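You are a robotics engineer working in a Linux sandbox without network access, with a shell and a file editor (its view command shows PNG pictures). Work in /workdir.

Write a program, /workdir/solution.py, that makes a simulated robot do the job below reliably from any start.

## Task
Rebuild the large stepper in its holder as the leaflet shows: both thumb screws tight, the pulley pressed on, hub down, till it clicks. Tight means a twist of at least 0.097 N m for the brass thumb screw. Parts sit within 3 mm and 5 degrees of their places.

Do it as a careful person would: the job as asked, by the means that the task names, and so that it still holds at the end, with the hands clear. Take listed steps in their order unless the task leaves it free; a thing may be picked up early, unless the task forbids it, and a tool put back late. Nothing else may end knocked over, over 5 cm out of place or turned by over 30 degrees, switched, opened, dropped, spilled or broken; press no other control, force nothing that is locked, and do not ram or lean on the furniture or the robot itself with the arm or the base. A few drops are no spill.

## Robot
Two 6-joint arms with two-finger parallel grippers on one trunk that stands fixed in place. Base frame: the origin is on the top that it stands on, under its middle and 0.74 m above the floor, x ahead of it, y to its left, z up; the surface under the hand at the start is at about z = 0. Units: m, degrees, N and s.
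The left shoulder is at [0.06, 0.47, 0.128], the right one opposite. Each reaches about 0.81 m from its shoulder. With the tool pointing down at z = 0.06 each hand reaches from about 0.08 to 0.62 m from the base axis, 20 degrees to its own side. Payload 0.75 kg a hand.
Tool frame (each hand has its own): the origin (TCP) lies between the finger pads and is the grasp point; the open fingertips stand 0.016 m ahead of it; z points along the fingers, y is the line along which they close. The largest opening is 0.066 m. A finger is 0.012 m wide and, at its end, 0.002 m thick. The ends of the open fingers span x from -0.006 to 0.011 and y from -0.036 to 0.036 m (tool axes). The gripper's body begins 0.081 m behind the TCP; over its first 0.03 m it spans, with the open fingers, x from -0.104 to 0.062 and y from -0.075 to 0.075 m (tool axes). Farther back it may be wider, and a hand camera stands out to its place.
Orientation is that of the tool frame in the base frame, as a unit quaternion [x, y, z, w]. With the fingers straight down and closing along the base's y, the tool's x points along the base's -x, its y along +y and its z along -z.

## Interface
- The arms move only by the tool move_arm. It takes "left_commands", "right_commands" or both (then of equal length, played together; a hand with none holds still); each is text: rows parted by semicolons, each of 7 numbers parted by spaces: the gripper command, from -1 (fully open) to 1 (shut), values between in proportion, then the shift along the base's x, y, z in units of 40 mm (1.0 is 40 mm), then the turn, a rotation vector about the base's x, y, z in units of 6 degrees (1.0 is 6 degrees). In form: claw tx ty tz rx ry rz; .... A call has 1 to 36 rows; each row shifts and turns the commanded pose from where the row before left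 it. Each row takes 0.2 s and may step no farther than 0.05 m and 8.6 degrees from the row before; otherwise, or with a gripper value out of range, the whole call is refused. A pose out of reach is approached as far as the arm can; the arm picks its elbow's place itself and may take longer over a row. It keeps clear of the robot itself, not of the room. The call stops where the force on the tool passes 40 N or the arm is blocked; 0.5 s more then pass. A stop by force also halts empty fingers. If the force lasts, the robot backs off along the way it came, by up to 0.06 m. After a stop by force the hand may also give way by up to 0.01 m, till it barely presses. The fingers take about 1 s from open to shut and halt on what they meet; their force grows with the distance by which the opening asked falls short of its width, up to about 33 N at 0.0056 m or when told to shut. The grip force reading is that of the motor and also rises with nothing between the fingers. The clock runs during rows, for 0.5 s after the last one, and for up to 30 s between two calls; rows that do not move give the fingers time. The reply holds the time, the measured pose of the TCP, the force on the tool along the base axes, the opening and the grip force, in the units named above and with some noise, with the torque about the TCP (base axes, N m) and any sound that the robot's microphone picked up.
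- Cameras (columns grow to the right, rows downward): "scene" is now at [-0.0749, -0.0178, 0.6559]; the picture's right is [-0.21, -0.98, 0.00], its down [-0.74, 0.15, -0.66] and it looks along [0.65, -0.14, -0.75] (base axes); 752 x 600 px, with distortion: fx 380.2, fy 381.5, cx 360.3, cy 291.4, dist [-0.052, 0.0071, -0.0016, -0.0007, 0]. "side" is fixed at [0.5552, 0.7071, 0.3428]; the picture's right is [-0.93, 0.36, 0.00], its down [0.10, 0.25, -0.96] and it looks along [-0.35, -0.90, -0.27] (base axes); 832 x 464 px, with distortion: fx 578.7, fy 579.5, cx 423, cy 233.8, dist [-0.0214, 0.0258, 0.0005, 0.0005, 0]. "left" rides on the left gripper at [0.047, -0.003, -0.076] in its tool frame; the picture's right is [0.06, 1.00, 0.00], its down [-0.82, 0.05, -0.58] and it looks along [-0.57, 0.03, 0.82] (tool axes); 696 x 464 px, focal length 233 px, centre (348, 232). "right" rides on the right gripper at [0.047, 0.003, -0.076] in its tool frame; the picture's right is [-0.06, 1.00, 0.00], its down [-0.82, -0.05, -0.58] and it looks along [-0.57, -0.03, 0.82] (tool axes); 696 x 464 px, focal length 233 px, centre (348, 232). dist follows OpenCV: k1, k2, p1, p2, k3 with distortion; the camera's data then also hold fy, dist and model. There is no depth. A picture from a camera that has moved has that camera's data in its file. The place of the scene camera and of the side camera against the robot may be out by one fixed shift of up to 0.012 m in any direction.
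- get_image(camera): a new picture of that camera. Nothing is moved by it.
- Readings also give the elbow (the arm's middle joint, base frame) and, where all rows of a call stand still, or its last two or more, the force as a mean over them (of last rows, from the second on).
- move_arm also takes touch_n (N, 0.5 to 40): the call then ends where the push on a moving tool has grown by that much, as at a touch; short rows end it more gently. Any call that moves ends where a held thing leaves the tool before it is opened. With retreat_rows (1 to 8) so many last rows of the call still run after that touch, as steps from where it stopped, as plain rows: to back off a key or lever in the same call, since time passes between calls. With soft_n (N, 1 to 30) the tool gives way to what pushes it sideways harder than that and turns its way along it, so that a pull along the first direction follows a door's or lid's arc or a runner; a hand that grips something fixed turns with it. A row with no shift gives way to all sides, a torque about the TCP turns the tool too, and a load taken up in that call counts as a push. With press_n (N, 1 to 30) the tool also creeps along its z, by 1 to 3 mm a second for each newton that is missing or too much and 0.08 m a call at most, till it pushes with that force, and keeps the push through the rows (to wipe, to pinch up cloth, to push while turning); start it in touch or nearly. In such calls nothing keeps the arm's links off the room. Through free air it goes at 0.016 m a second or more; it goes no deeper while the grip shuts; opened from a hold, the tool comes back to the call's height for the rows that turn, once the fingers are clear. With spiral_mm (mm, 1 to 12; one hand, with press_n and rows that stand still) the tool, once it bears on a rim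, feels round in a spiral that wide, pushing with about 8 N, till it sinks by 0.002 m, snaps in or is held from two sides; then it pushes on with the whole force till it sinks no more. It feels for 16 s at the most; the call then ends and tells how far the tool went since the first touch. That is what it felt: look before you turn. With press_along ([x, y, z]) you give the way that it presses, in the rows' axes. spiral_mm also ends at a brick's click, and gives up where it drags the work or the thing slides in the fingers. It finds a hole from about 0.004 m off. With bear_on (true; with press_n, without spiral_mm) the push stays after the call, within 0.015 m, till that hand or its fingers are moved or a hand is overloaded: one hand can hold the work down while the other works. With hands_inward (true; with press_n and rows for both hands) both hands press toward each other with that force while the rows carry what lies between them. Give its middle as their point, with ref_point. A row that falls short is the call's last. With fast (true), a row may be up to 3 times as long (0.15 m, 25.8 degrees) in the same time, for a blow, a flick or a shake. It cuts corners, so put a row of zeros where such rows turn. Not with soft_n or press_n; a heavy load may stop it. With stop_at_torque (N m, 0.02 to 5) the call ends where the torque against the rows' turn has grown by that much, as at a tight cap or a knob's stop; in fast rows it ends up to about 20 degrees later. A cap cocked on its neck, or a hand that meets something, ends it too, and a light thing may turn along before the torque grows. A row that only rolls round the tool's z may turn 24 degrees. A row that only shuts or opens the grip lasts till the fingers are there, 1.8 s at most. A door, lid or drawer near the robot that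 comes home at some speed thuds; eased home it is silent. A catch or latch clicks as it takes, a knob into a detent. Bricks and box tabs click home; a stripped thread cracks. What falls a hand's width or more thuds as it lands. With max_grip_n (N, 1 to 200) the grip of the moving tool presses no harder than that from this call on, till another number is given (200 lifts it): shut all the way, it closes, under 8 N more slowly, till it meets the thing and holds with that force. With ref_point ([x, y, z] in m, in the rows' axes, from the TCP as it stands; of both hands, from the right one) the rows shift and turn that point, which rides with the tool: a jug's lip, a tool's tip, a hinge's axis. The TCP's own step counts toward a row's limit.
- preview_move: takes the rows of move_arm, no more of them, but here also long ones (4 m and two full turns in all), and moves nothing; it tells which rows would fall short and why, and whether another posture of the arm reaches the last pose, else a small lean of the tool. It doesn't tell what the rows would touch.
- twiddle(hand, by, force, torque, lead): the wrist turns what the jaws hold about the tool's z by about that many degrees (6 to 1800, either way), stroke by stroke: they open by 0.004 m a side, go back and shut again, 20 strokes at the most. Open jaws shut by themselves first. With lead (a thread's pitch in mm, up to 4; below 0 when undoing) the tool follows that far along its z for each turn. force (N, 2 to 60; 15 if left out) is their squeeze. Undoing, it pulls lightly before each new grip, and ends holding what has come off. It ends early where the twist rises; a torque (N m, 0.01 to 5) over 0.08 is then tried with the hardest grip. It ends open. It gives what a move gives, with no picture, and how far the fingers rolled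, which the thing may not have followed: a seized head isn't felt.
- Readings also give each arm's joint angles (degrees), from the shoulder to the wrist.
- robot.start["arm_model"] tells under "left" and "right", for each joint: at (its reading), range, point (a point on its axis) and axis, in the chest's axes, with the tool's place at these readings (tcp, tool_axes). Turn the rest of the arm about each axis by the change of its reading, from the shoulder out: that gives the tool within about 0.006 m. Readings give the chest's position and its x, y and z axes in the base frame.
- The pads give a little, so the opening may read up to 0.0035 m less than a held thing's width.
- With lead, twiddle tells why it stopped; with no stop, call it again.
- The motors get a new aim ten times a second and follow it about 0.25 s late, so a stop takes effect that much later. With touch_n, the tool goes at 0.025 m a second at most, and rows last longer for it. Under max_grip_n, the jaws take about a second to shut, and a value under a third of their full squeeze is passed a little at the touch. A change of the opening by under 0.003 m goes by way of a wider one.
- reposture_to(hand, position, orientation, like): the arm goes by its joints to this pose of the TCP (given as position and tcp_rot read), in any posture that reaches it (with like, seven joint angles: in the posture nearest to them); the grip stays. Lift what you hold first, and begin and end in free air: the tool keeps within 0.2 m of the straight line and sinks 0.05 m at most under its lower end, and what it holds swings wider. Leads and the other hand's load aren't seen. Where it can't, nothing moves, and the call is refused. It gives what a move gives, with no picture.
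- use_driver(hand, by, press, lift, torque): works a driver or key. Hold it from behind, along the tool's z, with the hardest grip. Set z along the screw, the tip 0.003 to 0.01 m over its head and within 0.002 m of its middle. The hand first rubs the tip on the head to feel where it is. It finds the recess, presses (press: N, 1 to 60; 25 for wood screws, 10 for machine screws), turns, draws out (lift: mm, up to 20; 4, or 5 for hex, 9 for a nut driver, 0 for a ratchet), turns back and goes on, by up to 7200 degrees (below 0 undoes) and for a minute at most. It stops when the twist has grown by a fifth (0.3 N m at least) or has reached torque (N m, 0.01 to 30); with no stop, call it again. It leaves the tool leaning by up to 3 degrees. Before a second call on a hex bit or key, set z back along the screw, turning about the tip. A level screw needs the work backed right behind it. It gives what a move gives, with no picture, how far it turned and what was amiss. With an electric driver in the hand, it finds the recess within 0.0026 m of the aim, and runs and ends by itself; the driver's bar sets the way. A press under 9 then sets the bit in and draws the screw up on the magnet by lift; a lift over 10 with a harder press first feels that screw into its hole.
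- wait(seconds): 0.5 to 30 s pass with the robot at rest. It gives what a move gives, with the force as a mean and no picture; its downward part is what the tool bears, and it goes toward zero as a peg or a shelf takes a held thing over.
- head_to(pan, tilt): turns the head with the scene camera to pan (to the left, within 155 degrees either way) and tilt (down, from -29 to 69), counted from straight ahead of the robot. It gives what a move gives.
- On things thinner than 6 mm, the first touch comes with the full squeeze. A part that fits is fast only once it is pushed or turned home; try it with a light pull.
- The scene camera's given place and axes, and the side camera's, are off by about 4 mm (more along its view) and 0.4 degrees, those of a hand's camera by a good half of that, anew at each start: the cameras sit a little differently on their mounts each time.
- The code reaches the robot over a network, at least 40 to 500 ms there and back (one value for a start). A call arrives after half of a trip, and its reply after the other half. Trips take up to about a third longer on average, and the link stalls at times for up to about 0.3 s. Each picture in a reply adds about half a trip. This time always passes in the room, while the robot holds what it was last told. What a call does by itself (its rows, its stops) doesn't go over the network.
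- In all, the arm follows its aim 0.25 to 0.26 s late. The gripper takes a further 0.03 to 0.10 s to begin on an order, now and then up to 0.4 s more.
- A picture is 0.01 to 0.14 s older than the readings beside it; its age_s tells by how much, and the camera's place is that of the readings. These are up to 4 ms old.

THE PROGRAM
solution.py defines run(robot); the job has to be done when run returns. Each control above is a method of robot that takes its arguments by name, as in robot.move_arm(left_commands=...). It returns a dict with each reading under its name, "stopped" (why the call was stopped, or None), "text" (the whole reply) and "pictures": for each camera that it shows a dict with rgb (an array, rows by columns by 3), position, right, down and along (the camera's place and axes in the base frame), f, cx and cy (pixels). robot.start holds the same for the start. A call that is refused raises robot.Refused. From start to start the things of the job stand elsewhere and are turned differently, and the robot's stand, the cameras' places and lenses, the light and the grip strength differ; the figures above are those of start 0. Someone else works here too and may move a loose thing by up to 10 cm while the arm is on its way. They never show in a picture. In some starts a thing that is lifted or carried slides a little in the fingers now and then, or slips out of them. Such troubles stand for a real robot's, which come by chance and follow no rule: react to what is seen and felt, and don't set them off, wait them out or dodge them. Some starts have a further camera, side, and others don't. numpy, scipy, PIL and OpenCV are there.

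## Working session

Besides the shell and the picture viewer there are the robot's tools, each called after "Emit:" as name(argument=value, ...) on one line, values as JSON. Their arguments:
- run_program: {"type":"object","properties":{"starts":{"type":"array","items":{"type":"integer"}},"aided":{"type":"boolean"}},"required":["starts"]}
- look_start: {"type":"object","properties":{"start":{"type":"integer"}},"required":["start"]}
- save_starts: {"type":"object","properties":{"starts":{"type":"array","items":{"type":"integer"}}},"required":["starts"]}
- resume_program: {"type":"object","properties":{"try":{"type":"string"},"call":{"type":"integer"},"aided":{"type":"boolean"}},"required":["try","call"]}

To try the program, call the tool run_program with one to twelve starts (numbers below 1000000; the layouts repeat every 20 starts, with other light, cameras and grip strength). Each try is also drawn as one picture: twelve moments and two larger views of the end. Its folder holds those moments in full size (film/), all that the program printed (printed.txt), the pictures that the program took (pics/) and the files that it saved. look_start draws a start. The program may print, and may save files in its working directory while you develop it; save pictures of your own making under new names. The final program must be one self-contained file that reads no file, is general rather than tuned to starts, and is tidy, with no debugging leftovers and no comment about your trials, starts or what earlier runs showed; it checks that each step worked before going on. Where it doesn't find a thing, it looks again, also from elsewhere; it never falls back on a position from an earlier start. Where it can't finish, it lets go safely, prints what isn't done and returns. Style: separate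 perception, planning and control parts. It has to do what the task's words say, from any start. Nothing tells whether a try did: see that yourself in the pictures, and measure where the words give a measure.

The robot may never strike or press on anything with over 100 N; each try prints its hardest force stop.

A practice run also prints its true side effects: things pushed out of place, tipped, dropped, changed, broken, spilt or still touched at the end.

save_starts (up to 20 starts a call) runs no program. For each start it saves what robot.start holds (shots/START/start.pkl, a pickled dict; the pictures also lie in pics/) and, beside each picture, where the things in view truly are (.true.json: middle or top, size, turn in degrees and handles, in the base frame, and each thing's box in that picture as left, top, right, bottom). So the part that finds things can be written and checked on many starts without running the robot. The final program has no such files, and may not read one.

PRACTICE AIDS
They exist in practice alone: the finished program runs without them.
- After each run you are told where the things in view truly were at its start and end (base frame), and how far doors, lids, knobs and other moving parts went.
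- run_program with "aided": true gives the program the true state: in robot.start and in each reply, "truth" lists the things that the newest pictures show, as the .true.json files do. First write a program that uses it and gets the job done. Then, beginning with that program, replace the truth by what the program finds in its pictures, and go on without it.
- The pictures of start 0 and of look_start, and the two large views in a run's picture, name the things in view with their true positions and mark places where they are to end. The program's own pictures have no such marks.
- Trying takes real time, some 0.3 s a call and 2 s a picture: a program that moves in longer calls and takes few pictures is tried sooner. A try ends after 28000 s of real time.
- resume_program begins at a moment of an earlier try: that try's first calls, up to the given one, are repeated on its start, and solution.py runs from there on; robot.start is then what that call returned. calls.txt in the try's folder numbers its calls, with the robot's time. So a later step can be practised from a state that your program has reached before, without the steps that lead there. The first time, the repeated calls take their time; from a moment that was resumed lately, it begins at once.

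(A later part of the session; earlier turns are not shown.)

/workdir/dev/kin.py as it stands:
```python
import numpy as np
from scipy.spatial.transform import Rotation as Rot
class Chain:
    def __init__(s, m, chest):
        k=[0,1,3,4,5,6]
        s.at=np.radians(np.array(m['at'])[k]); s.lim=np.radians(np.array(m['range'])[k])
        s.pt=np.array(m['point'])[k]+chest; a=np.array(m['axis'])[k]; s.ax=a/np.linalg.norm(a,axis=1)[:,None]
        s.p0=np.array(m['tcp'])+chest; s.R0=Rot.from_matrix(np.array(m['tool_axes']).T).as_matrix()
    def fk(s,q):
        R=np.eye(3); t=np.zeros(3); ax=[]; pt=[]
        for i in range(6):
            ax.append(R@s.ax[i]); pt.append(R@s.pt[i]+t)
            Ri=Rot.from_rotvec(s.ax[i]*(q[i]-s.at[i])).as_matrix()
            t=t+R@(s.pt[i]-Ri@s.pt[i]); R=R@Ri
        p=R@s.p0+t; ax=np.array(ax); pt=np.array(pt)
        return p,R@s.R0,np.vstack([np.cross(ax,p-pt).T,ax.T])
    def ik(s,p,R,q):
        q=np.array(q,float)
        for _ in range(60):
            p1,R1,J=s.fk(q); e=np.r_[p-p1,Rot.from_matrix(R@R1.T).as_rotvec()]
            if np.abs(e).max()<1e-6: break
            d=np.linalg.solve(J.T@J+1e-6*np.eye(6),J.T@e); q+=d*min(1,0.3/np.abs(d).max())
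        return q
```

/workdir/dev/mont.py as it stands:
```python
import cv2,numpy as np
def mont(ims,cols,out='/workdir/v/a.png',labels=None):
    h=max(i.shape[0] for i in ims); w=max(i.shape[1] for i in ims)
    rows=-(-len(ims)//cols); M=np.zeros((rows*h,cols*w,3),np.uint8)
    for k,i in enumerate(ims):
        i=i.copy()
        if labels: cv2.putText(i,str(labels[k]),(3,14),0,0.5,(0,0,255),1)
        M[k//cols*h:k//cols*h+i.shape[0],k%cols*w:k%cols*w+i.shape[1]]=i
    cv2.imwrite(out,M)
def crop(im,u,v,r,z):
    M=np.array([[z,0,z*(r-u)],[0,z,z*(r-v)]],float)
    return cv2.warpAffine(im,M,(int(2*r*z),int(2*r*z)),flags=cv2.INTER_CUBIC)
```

View /workdir/v/a.png

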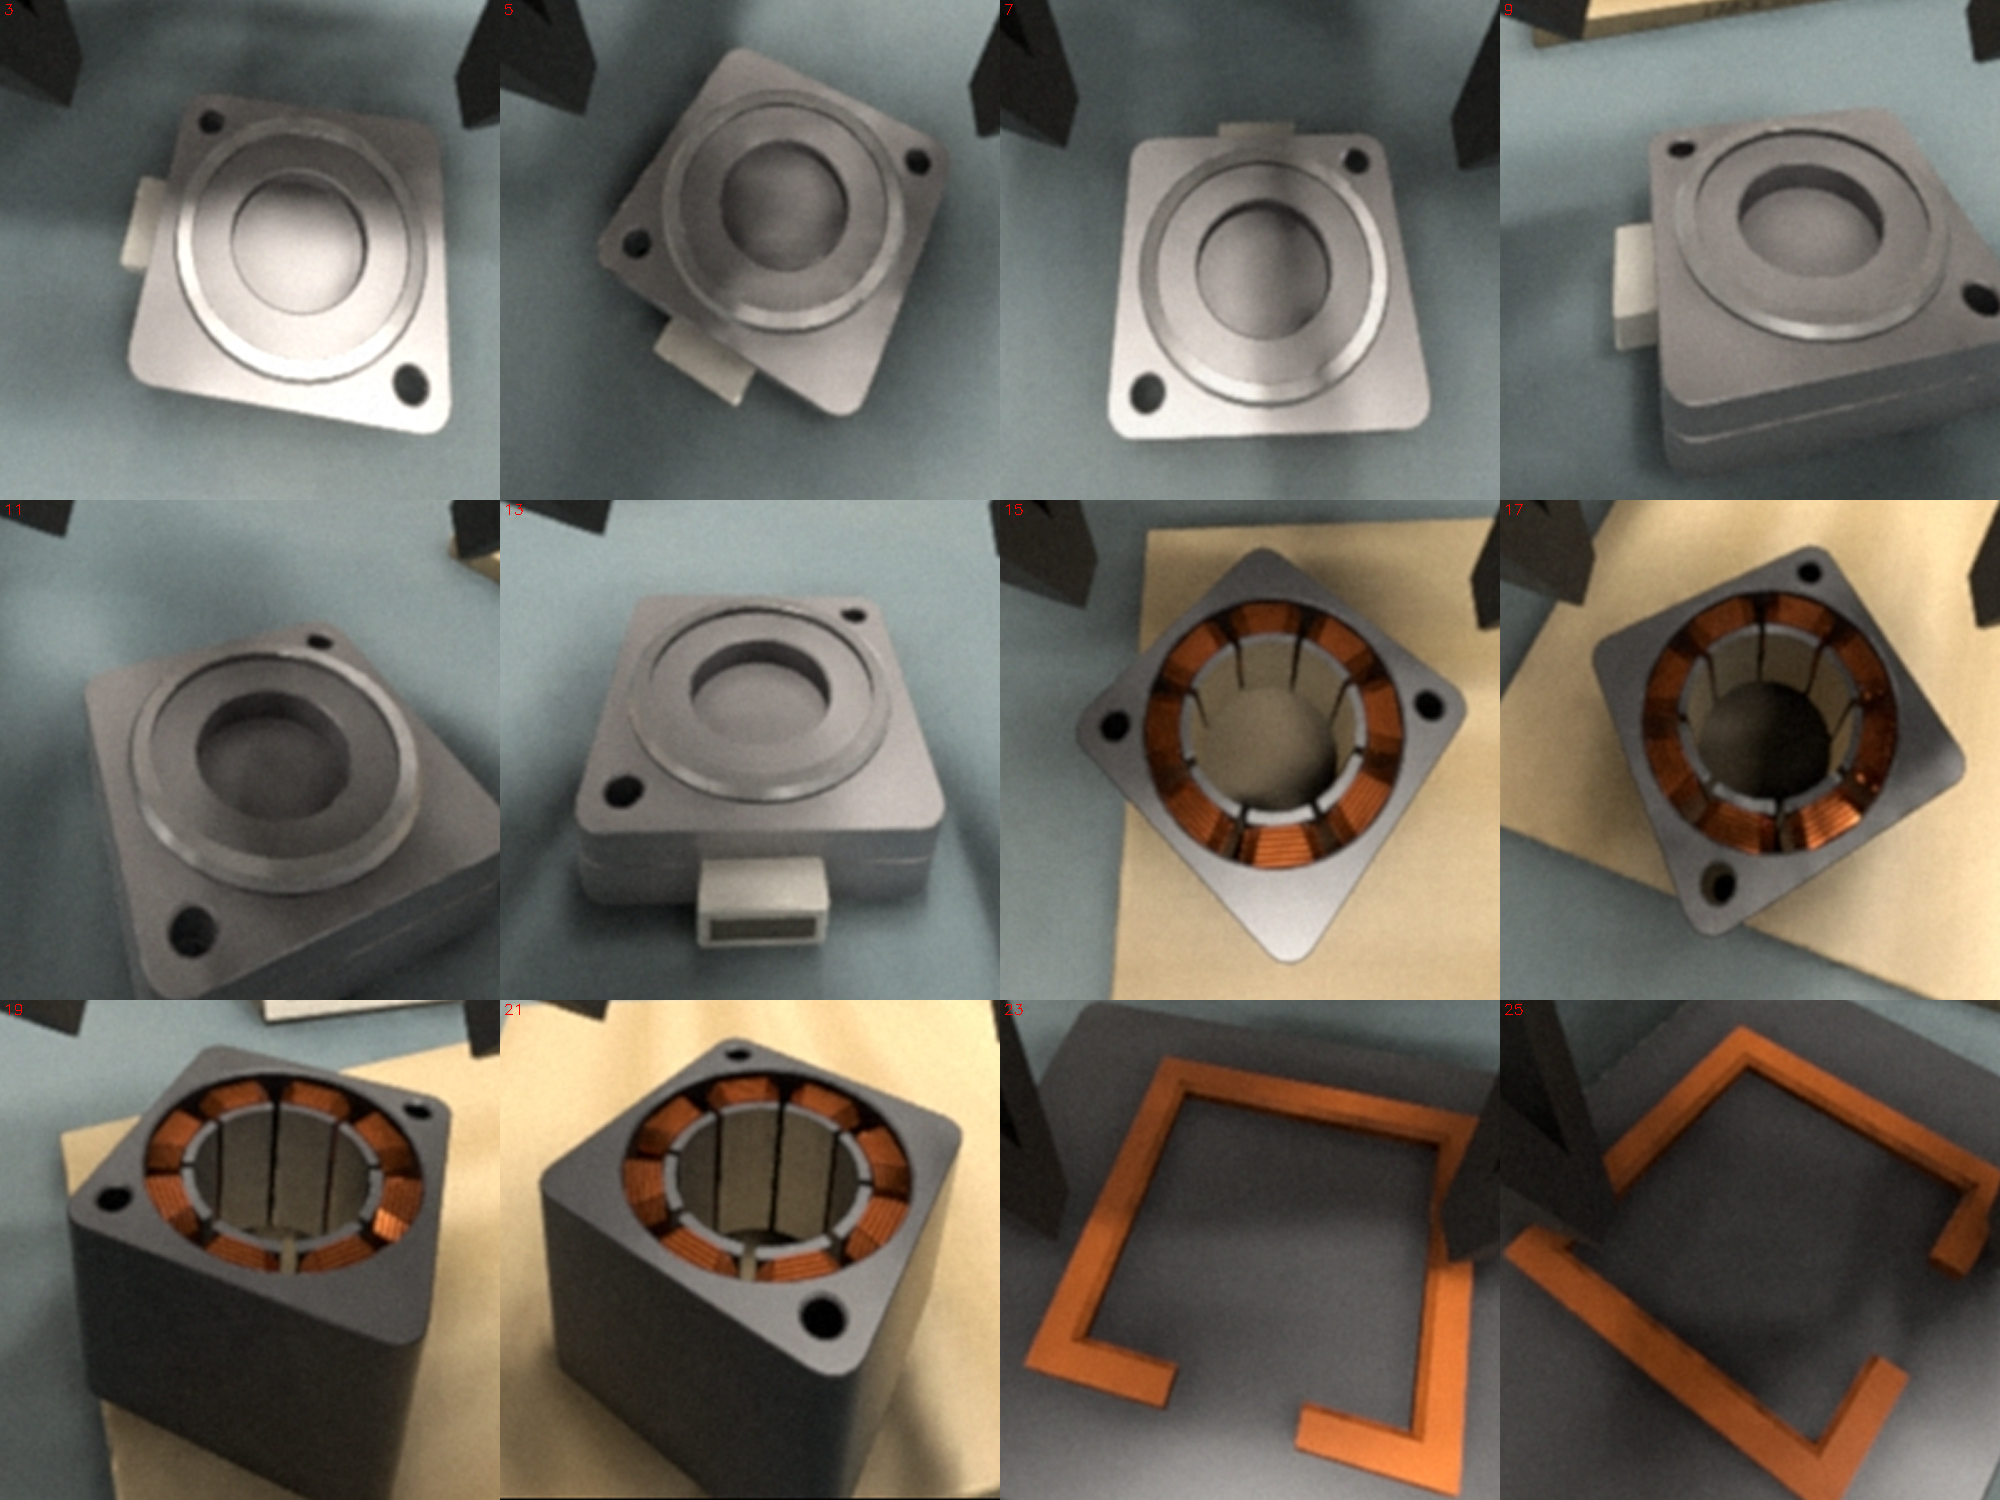

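View /workdir/v/b.png

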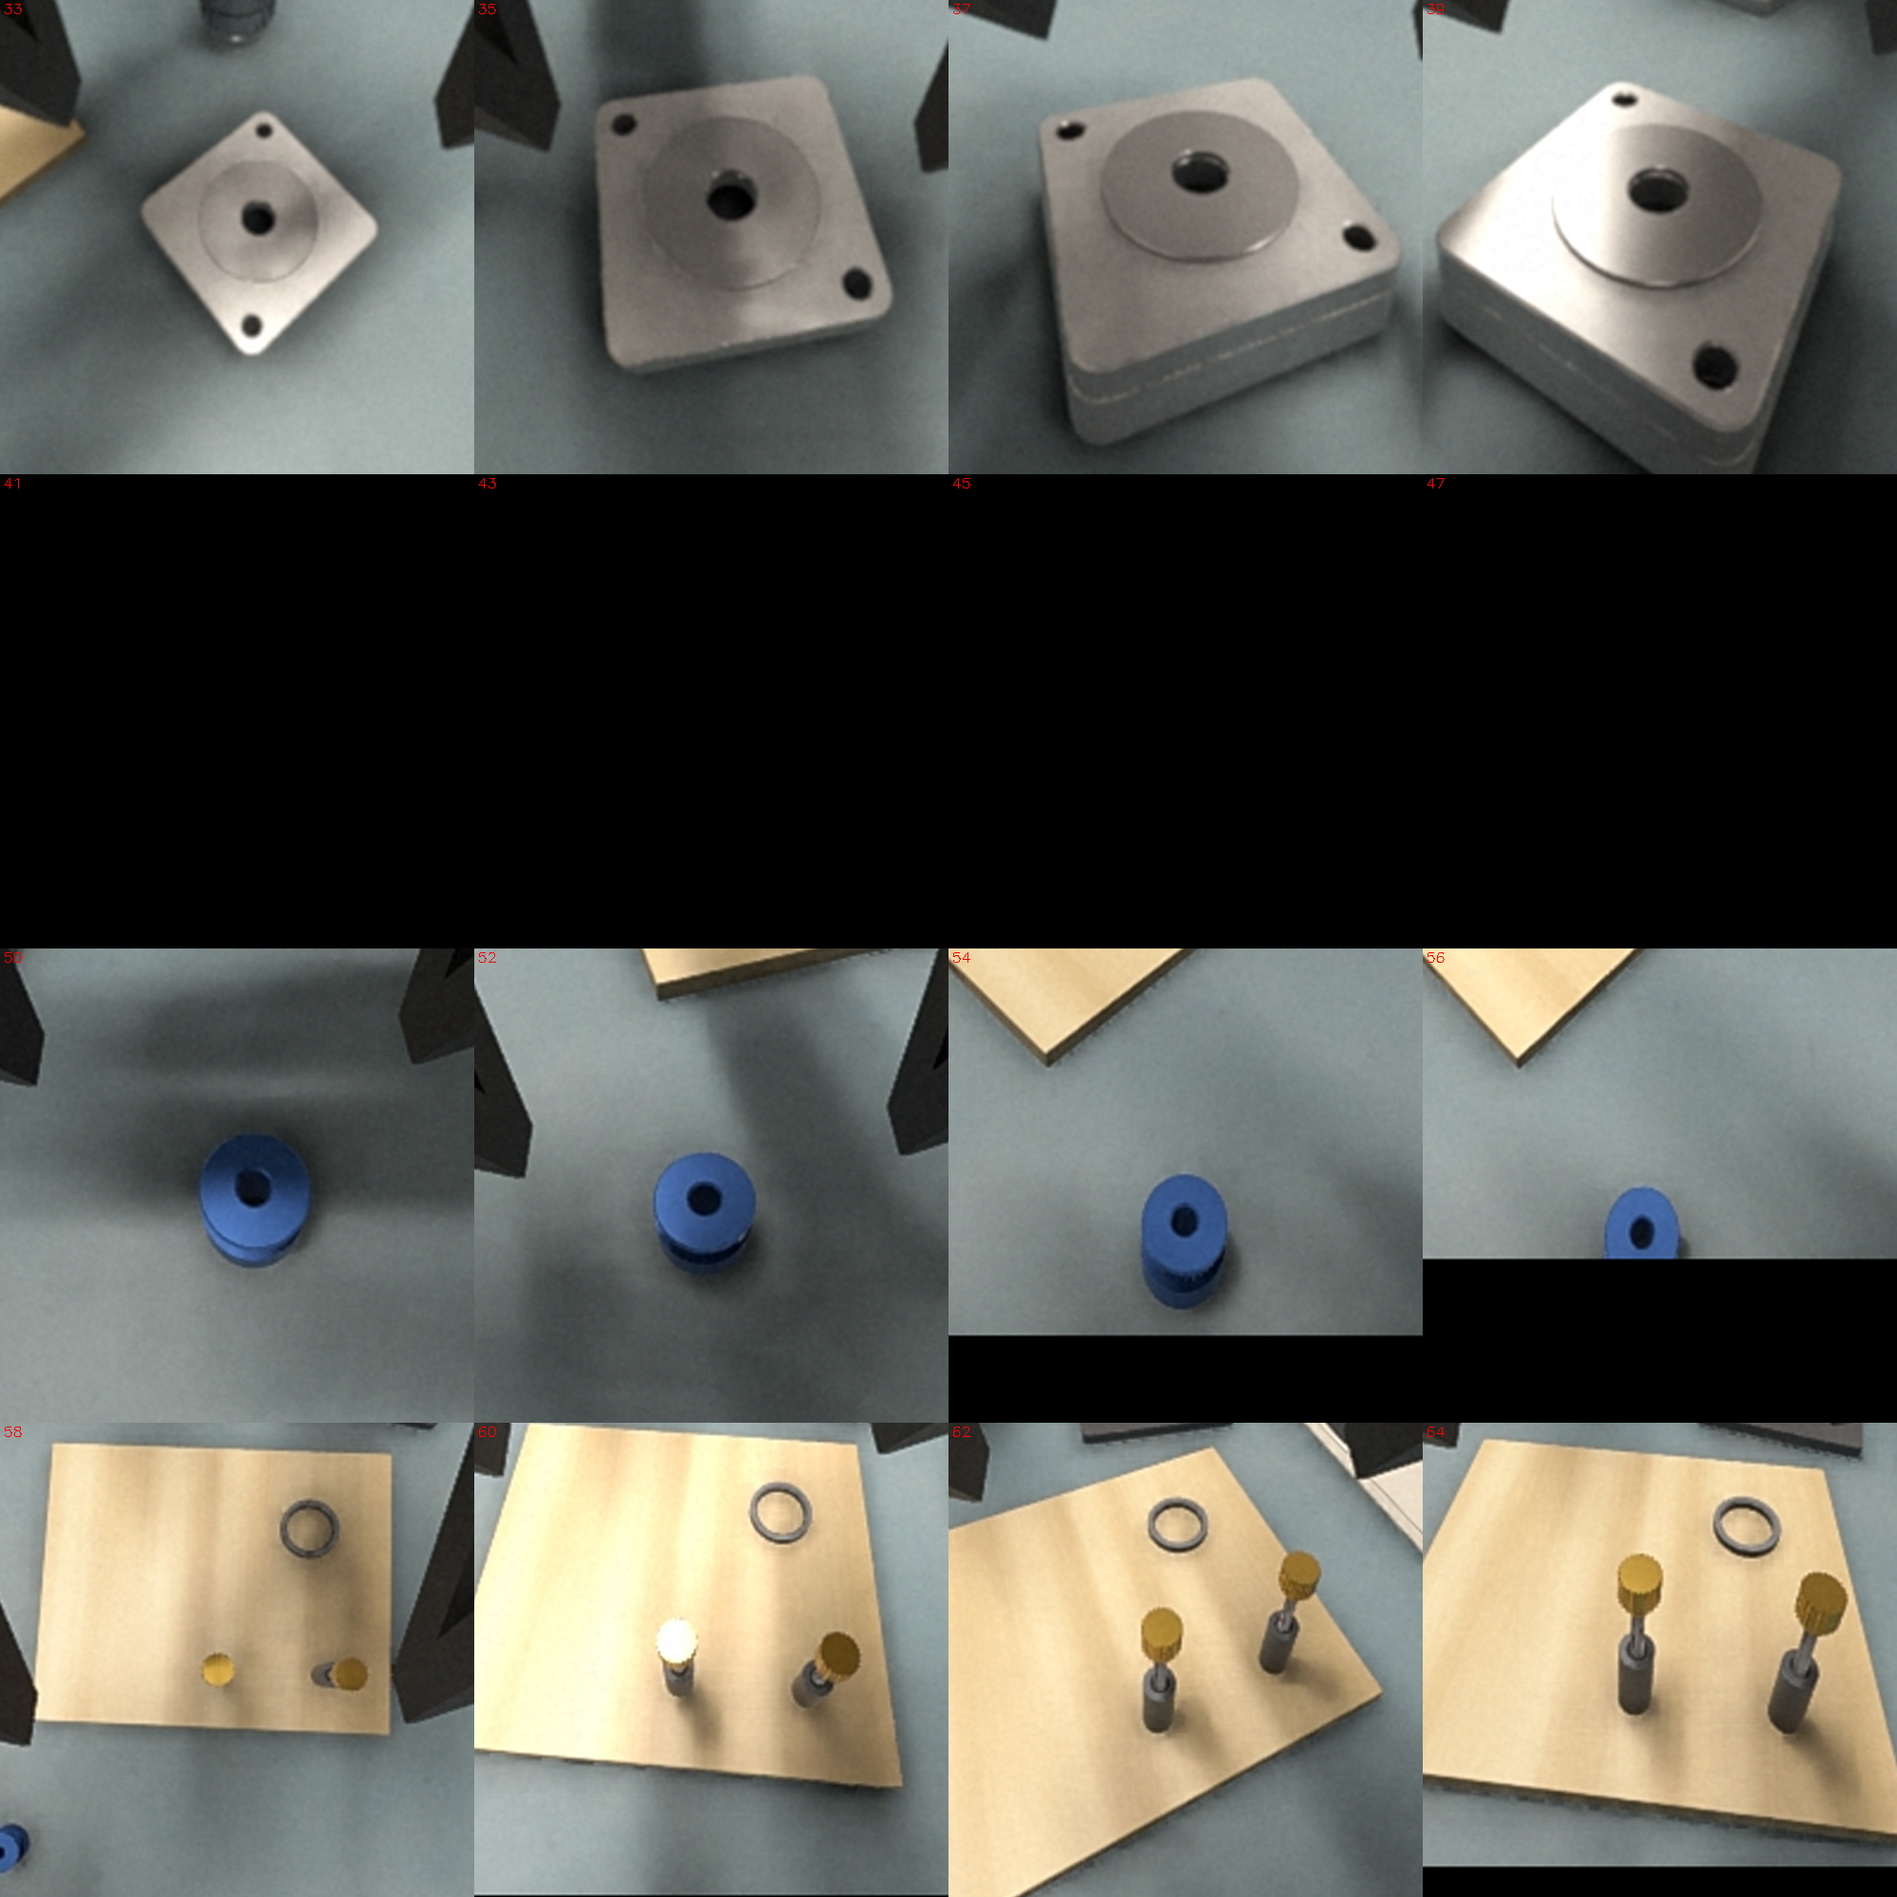

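```bash
cd /workdir; python3 -c "
import sys; sys.path.insert(0,'dev')
from base import *; from mont import *
ims=[cv2.imread('runs/003_start17/im%03d.png'%n)[:300,150:550][::-1,::-1] for n in (41,43,45,47)]
ims.append(crop(cv2.imread('runs/002_start0/pics/041_right.png'),350,150,80,2.5)[50:350])
ims.append(crop(cv2.imread('runs/002_start0/pics/043_right.png'),610,35,35,5))
mont(ims,3)
L=pickle.load(open('runs/003_start17/log.pkl','rb'))
for n in (40,42,44,46): print(L[n]['left_position'],L[n]['cmd']['left'][0],L[n]['left_joint angles'],L[n]['text'][-200:])
"
```

```text
[0.2228, 0.1117, 0.1215] [0.3  0.06 0.12] [64.7, 35.7, 0.0, 65.7, 2.0, 117.0, -175.2] .4153]
left joints allow a turn about the tool's z of: [0.0, -350.0]
chest position: [0.0002, 0.0001, 0.128]
chest axes: [[1.0, 0.0, 0.0], [0.0, 1.0, 0.0], [0.0, 0.0, 1.0]]
head pan, tilt: [9.7, 53.3]
[0.2214, 0.1106, 0.1266] [0.3  0.06 0.12] [65.1, 35.4, 0.0, 65.0, 1.7, 117.7, -175.2] .4153]
left joints allow a turn about the tool's z of: [0.0, -350.0]
chest position: [0.0002, 0.0001, 0.128]
chest axes: [[1.0, 0.0, 0.0], [0.0, 1.0, 0.0], [0.0, 0.0, 1.0]]
head pan, tilt: [9.7, 53.3]
[0.2209, 0.1101, 0.1377] [0.3  0.09 0.1 ] [65.2, 34.8, 0.0, 63.9, 1.7, 119.1, -175.2] .4153]
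left joints allow a turn about the tool's z of: [0.0, -350.0]
chest position: [0.0002, 0.0001, 0.128]
chest axes: [[1.0, 0.0, 0.0], [0.0, 1.0, 0.0], [0.0, 0.0, 1.0]]
head pan, tilt: [9.7, 53.3]
[0.2188, 0.1099, 0.1689] [0.31 0.11 0.09] [65.2, 32.7, 0.0, 60.7, 2.4, 122.7, -175.2] .4153]
left joints allow a turn about the tool's z of: [0.0, -350.0]
chest position: [0.0002, 0.0001, 0.128]
chest axes: [[1.0, 0.0, 0.0], [0.0, 1.0, 0.0], [0.0, 0.0, 1.0]]
head pan, tilt: [9.7, 53.3]
```

View /workdir/v/a.png

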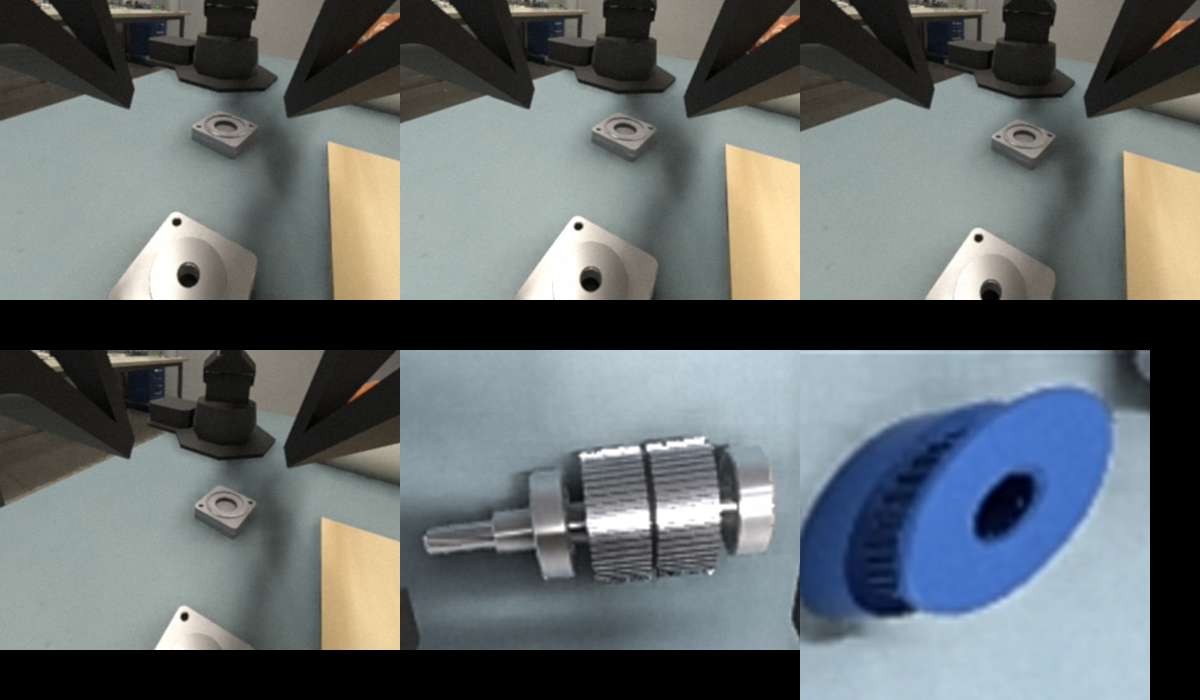

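```bash
cd /workdir
python3 -c "
import sys; sys.path.insert(0,'dev')
from base import *; from mont import *
ims=[]
for s in (0,5,15,16):
  for h in ('left','right'):
    im=cv2.imread(f'shots/{s}/pics/000_{h}.png'); im=(255*(im/255.)**0.5).astype(np.uint8)
    ims.append(cv2.resize(im[150:270,220:480],None,fx=3,fy=3,interpolation=cv2.INTER_CUBIC))
mont(ims,2)
"
```

```text
(no output)
```

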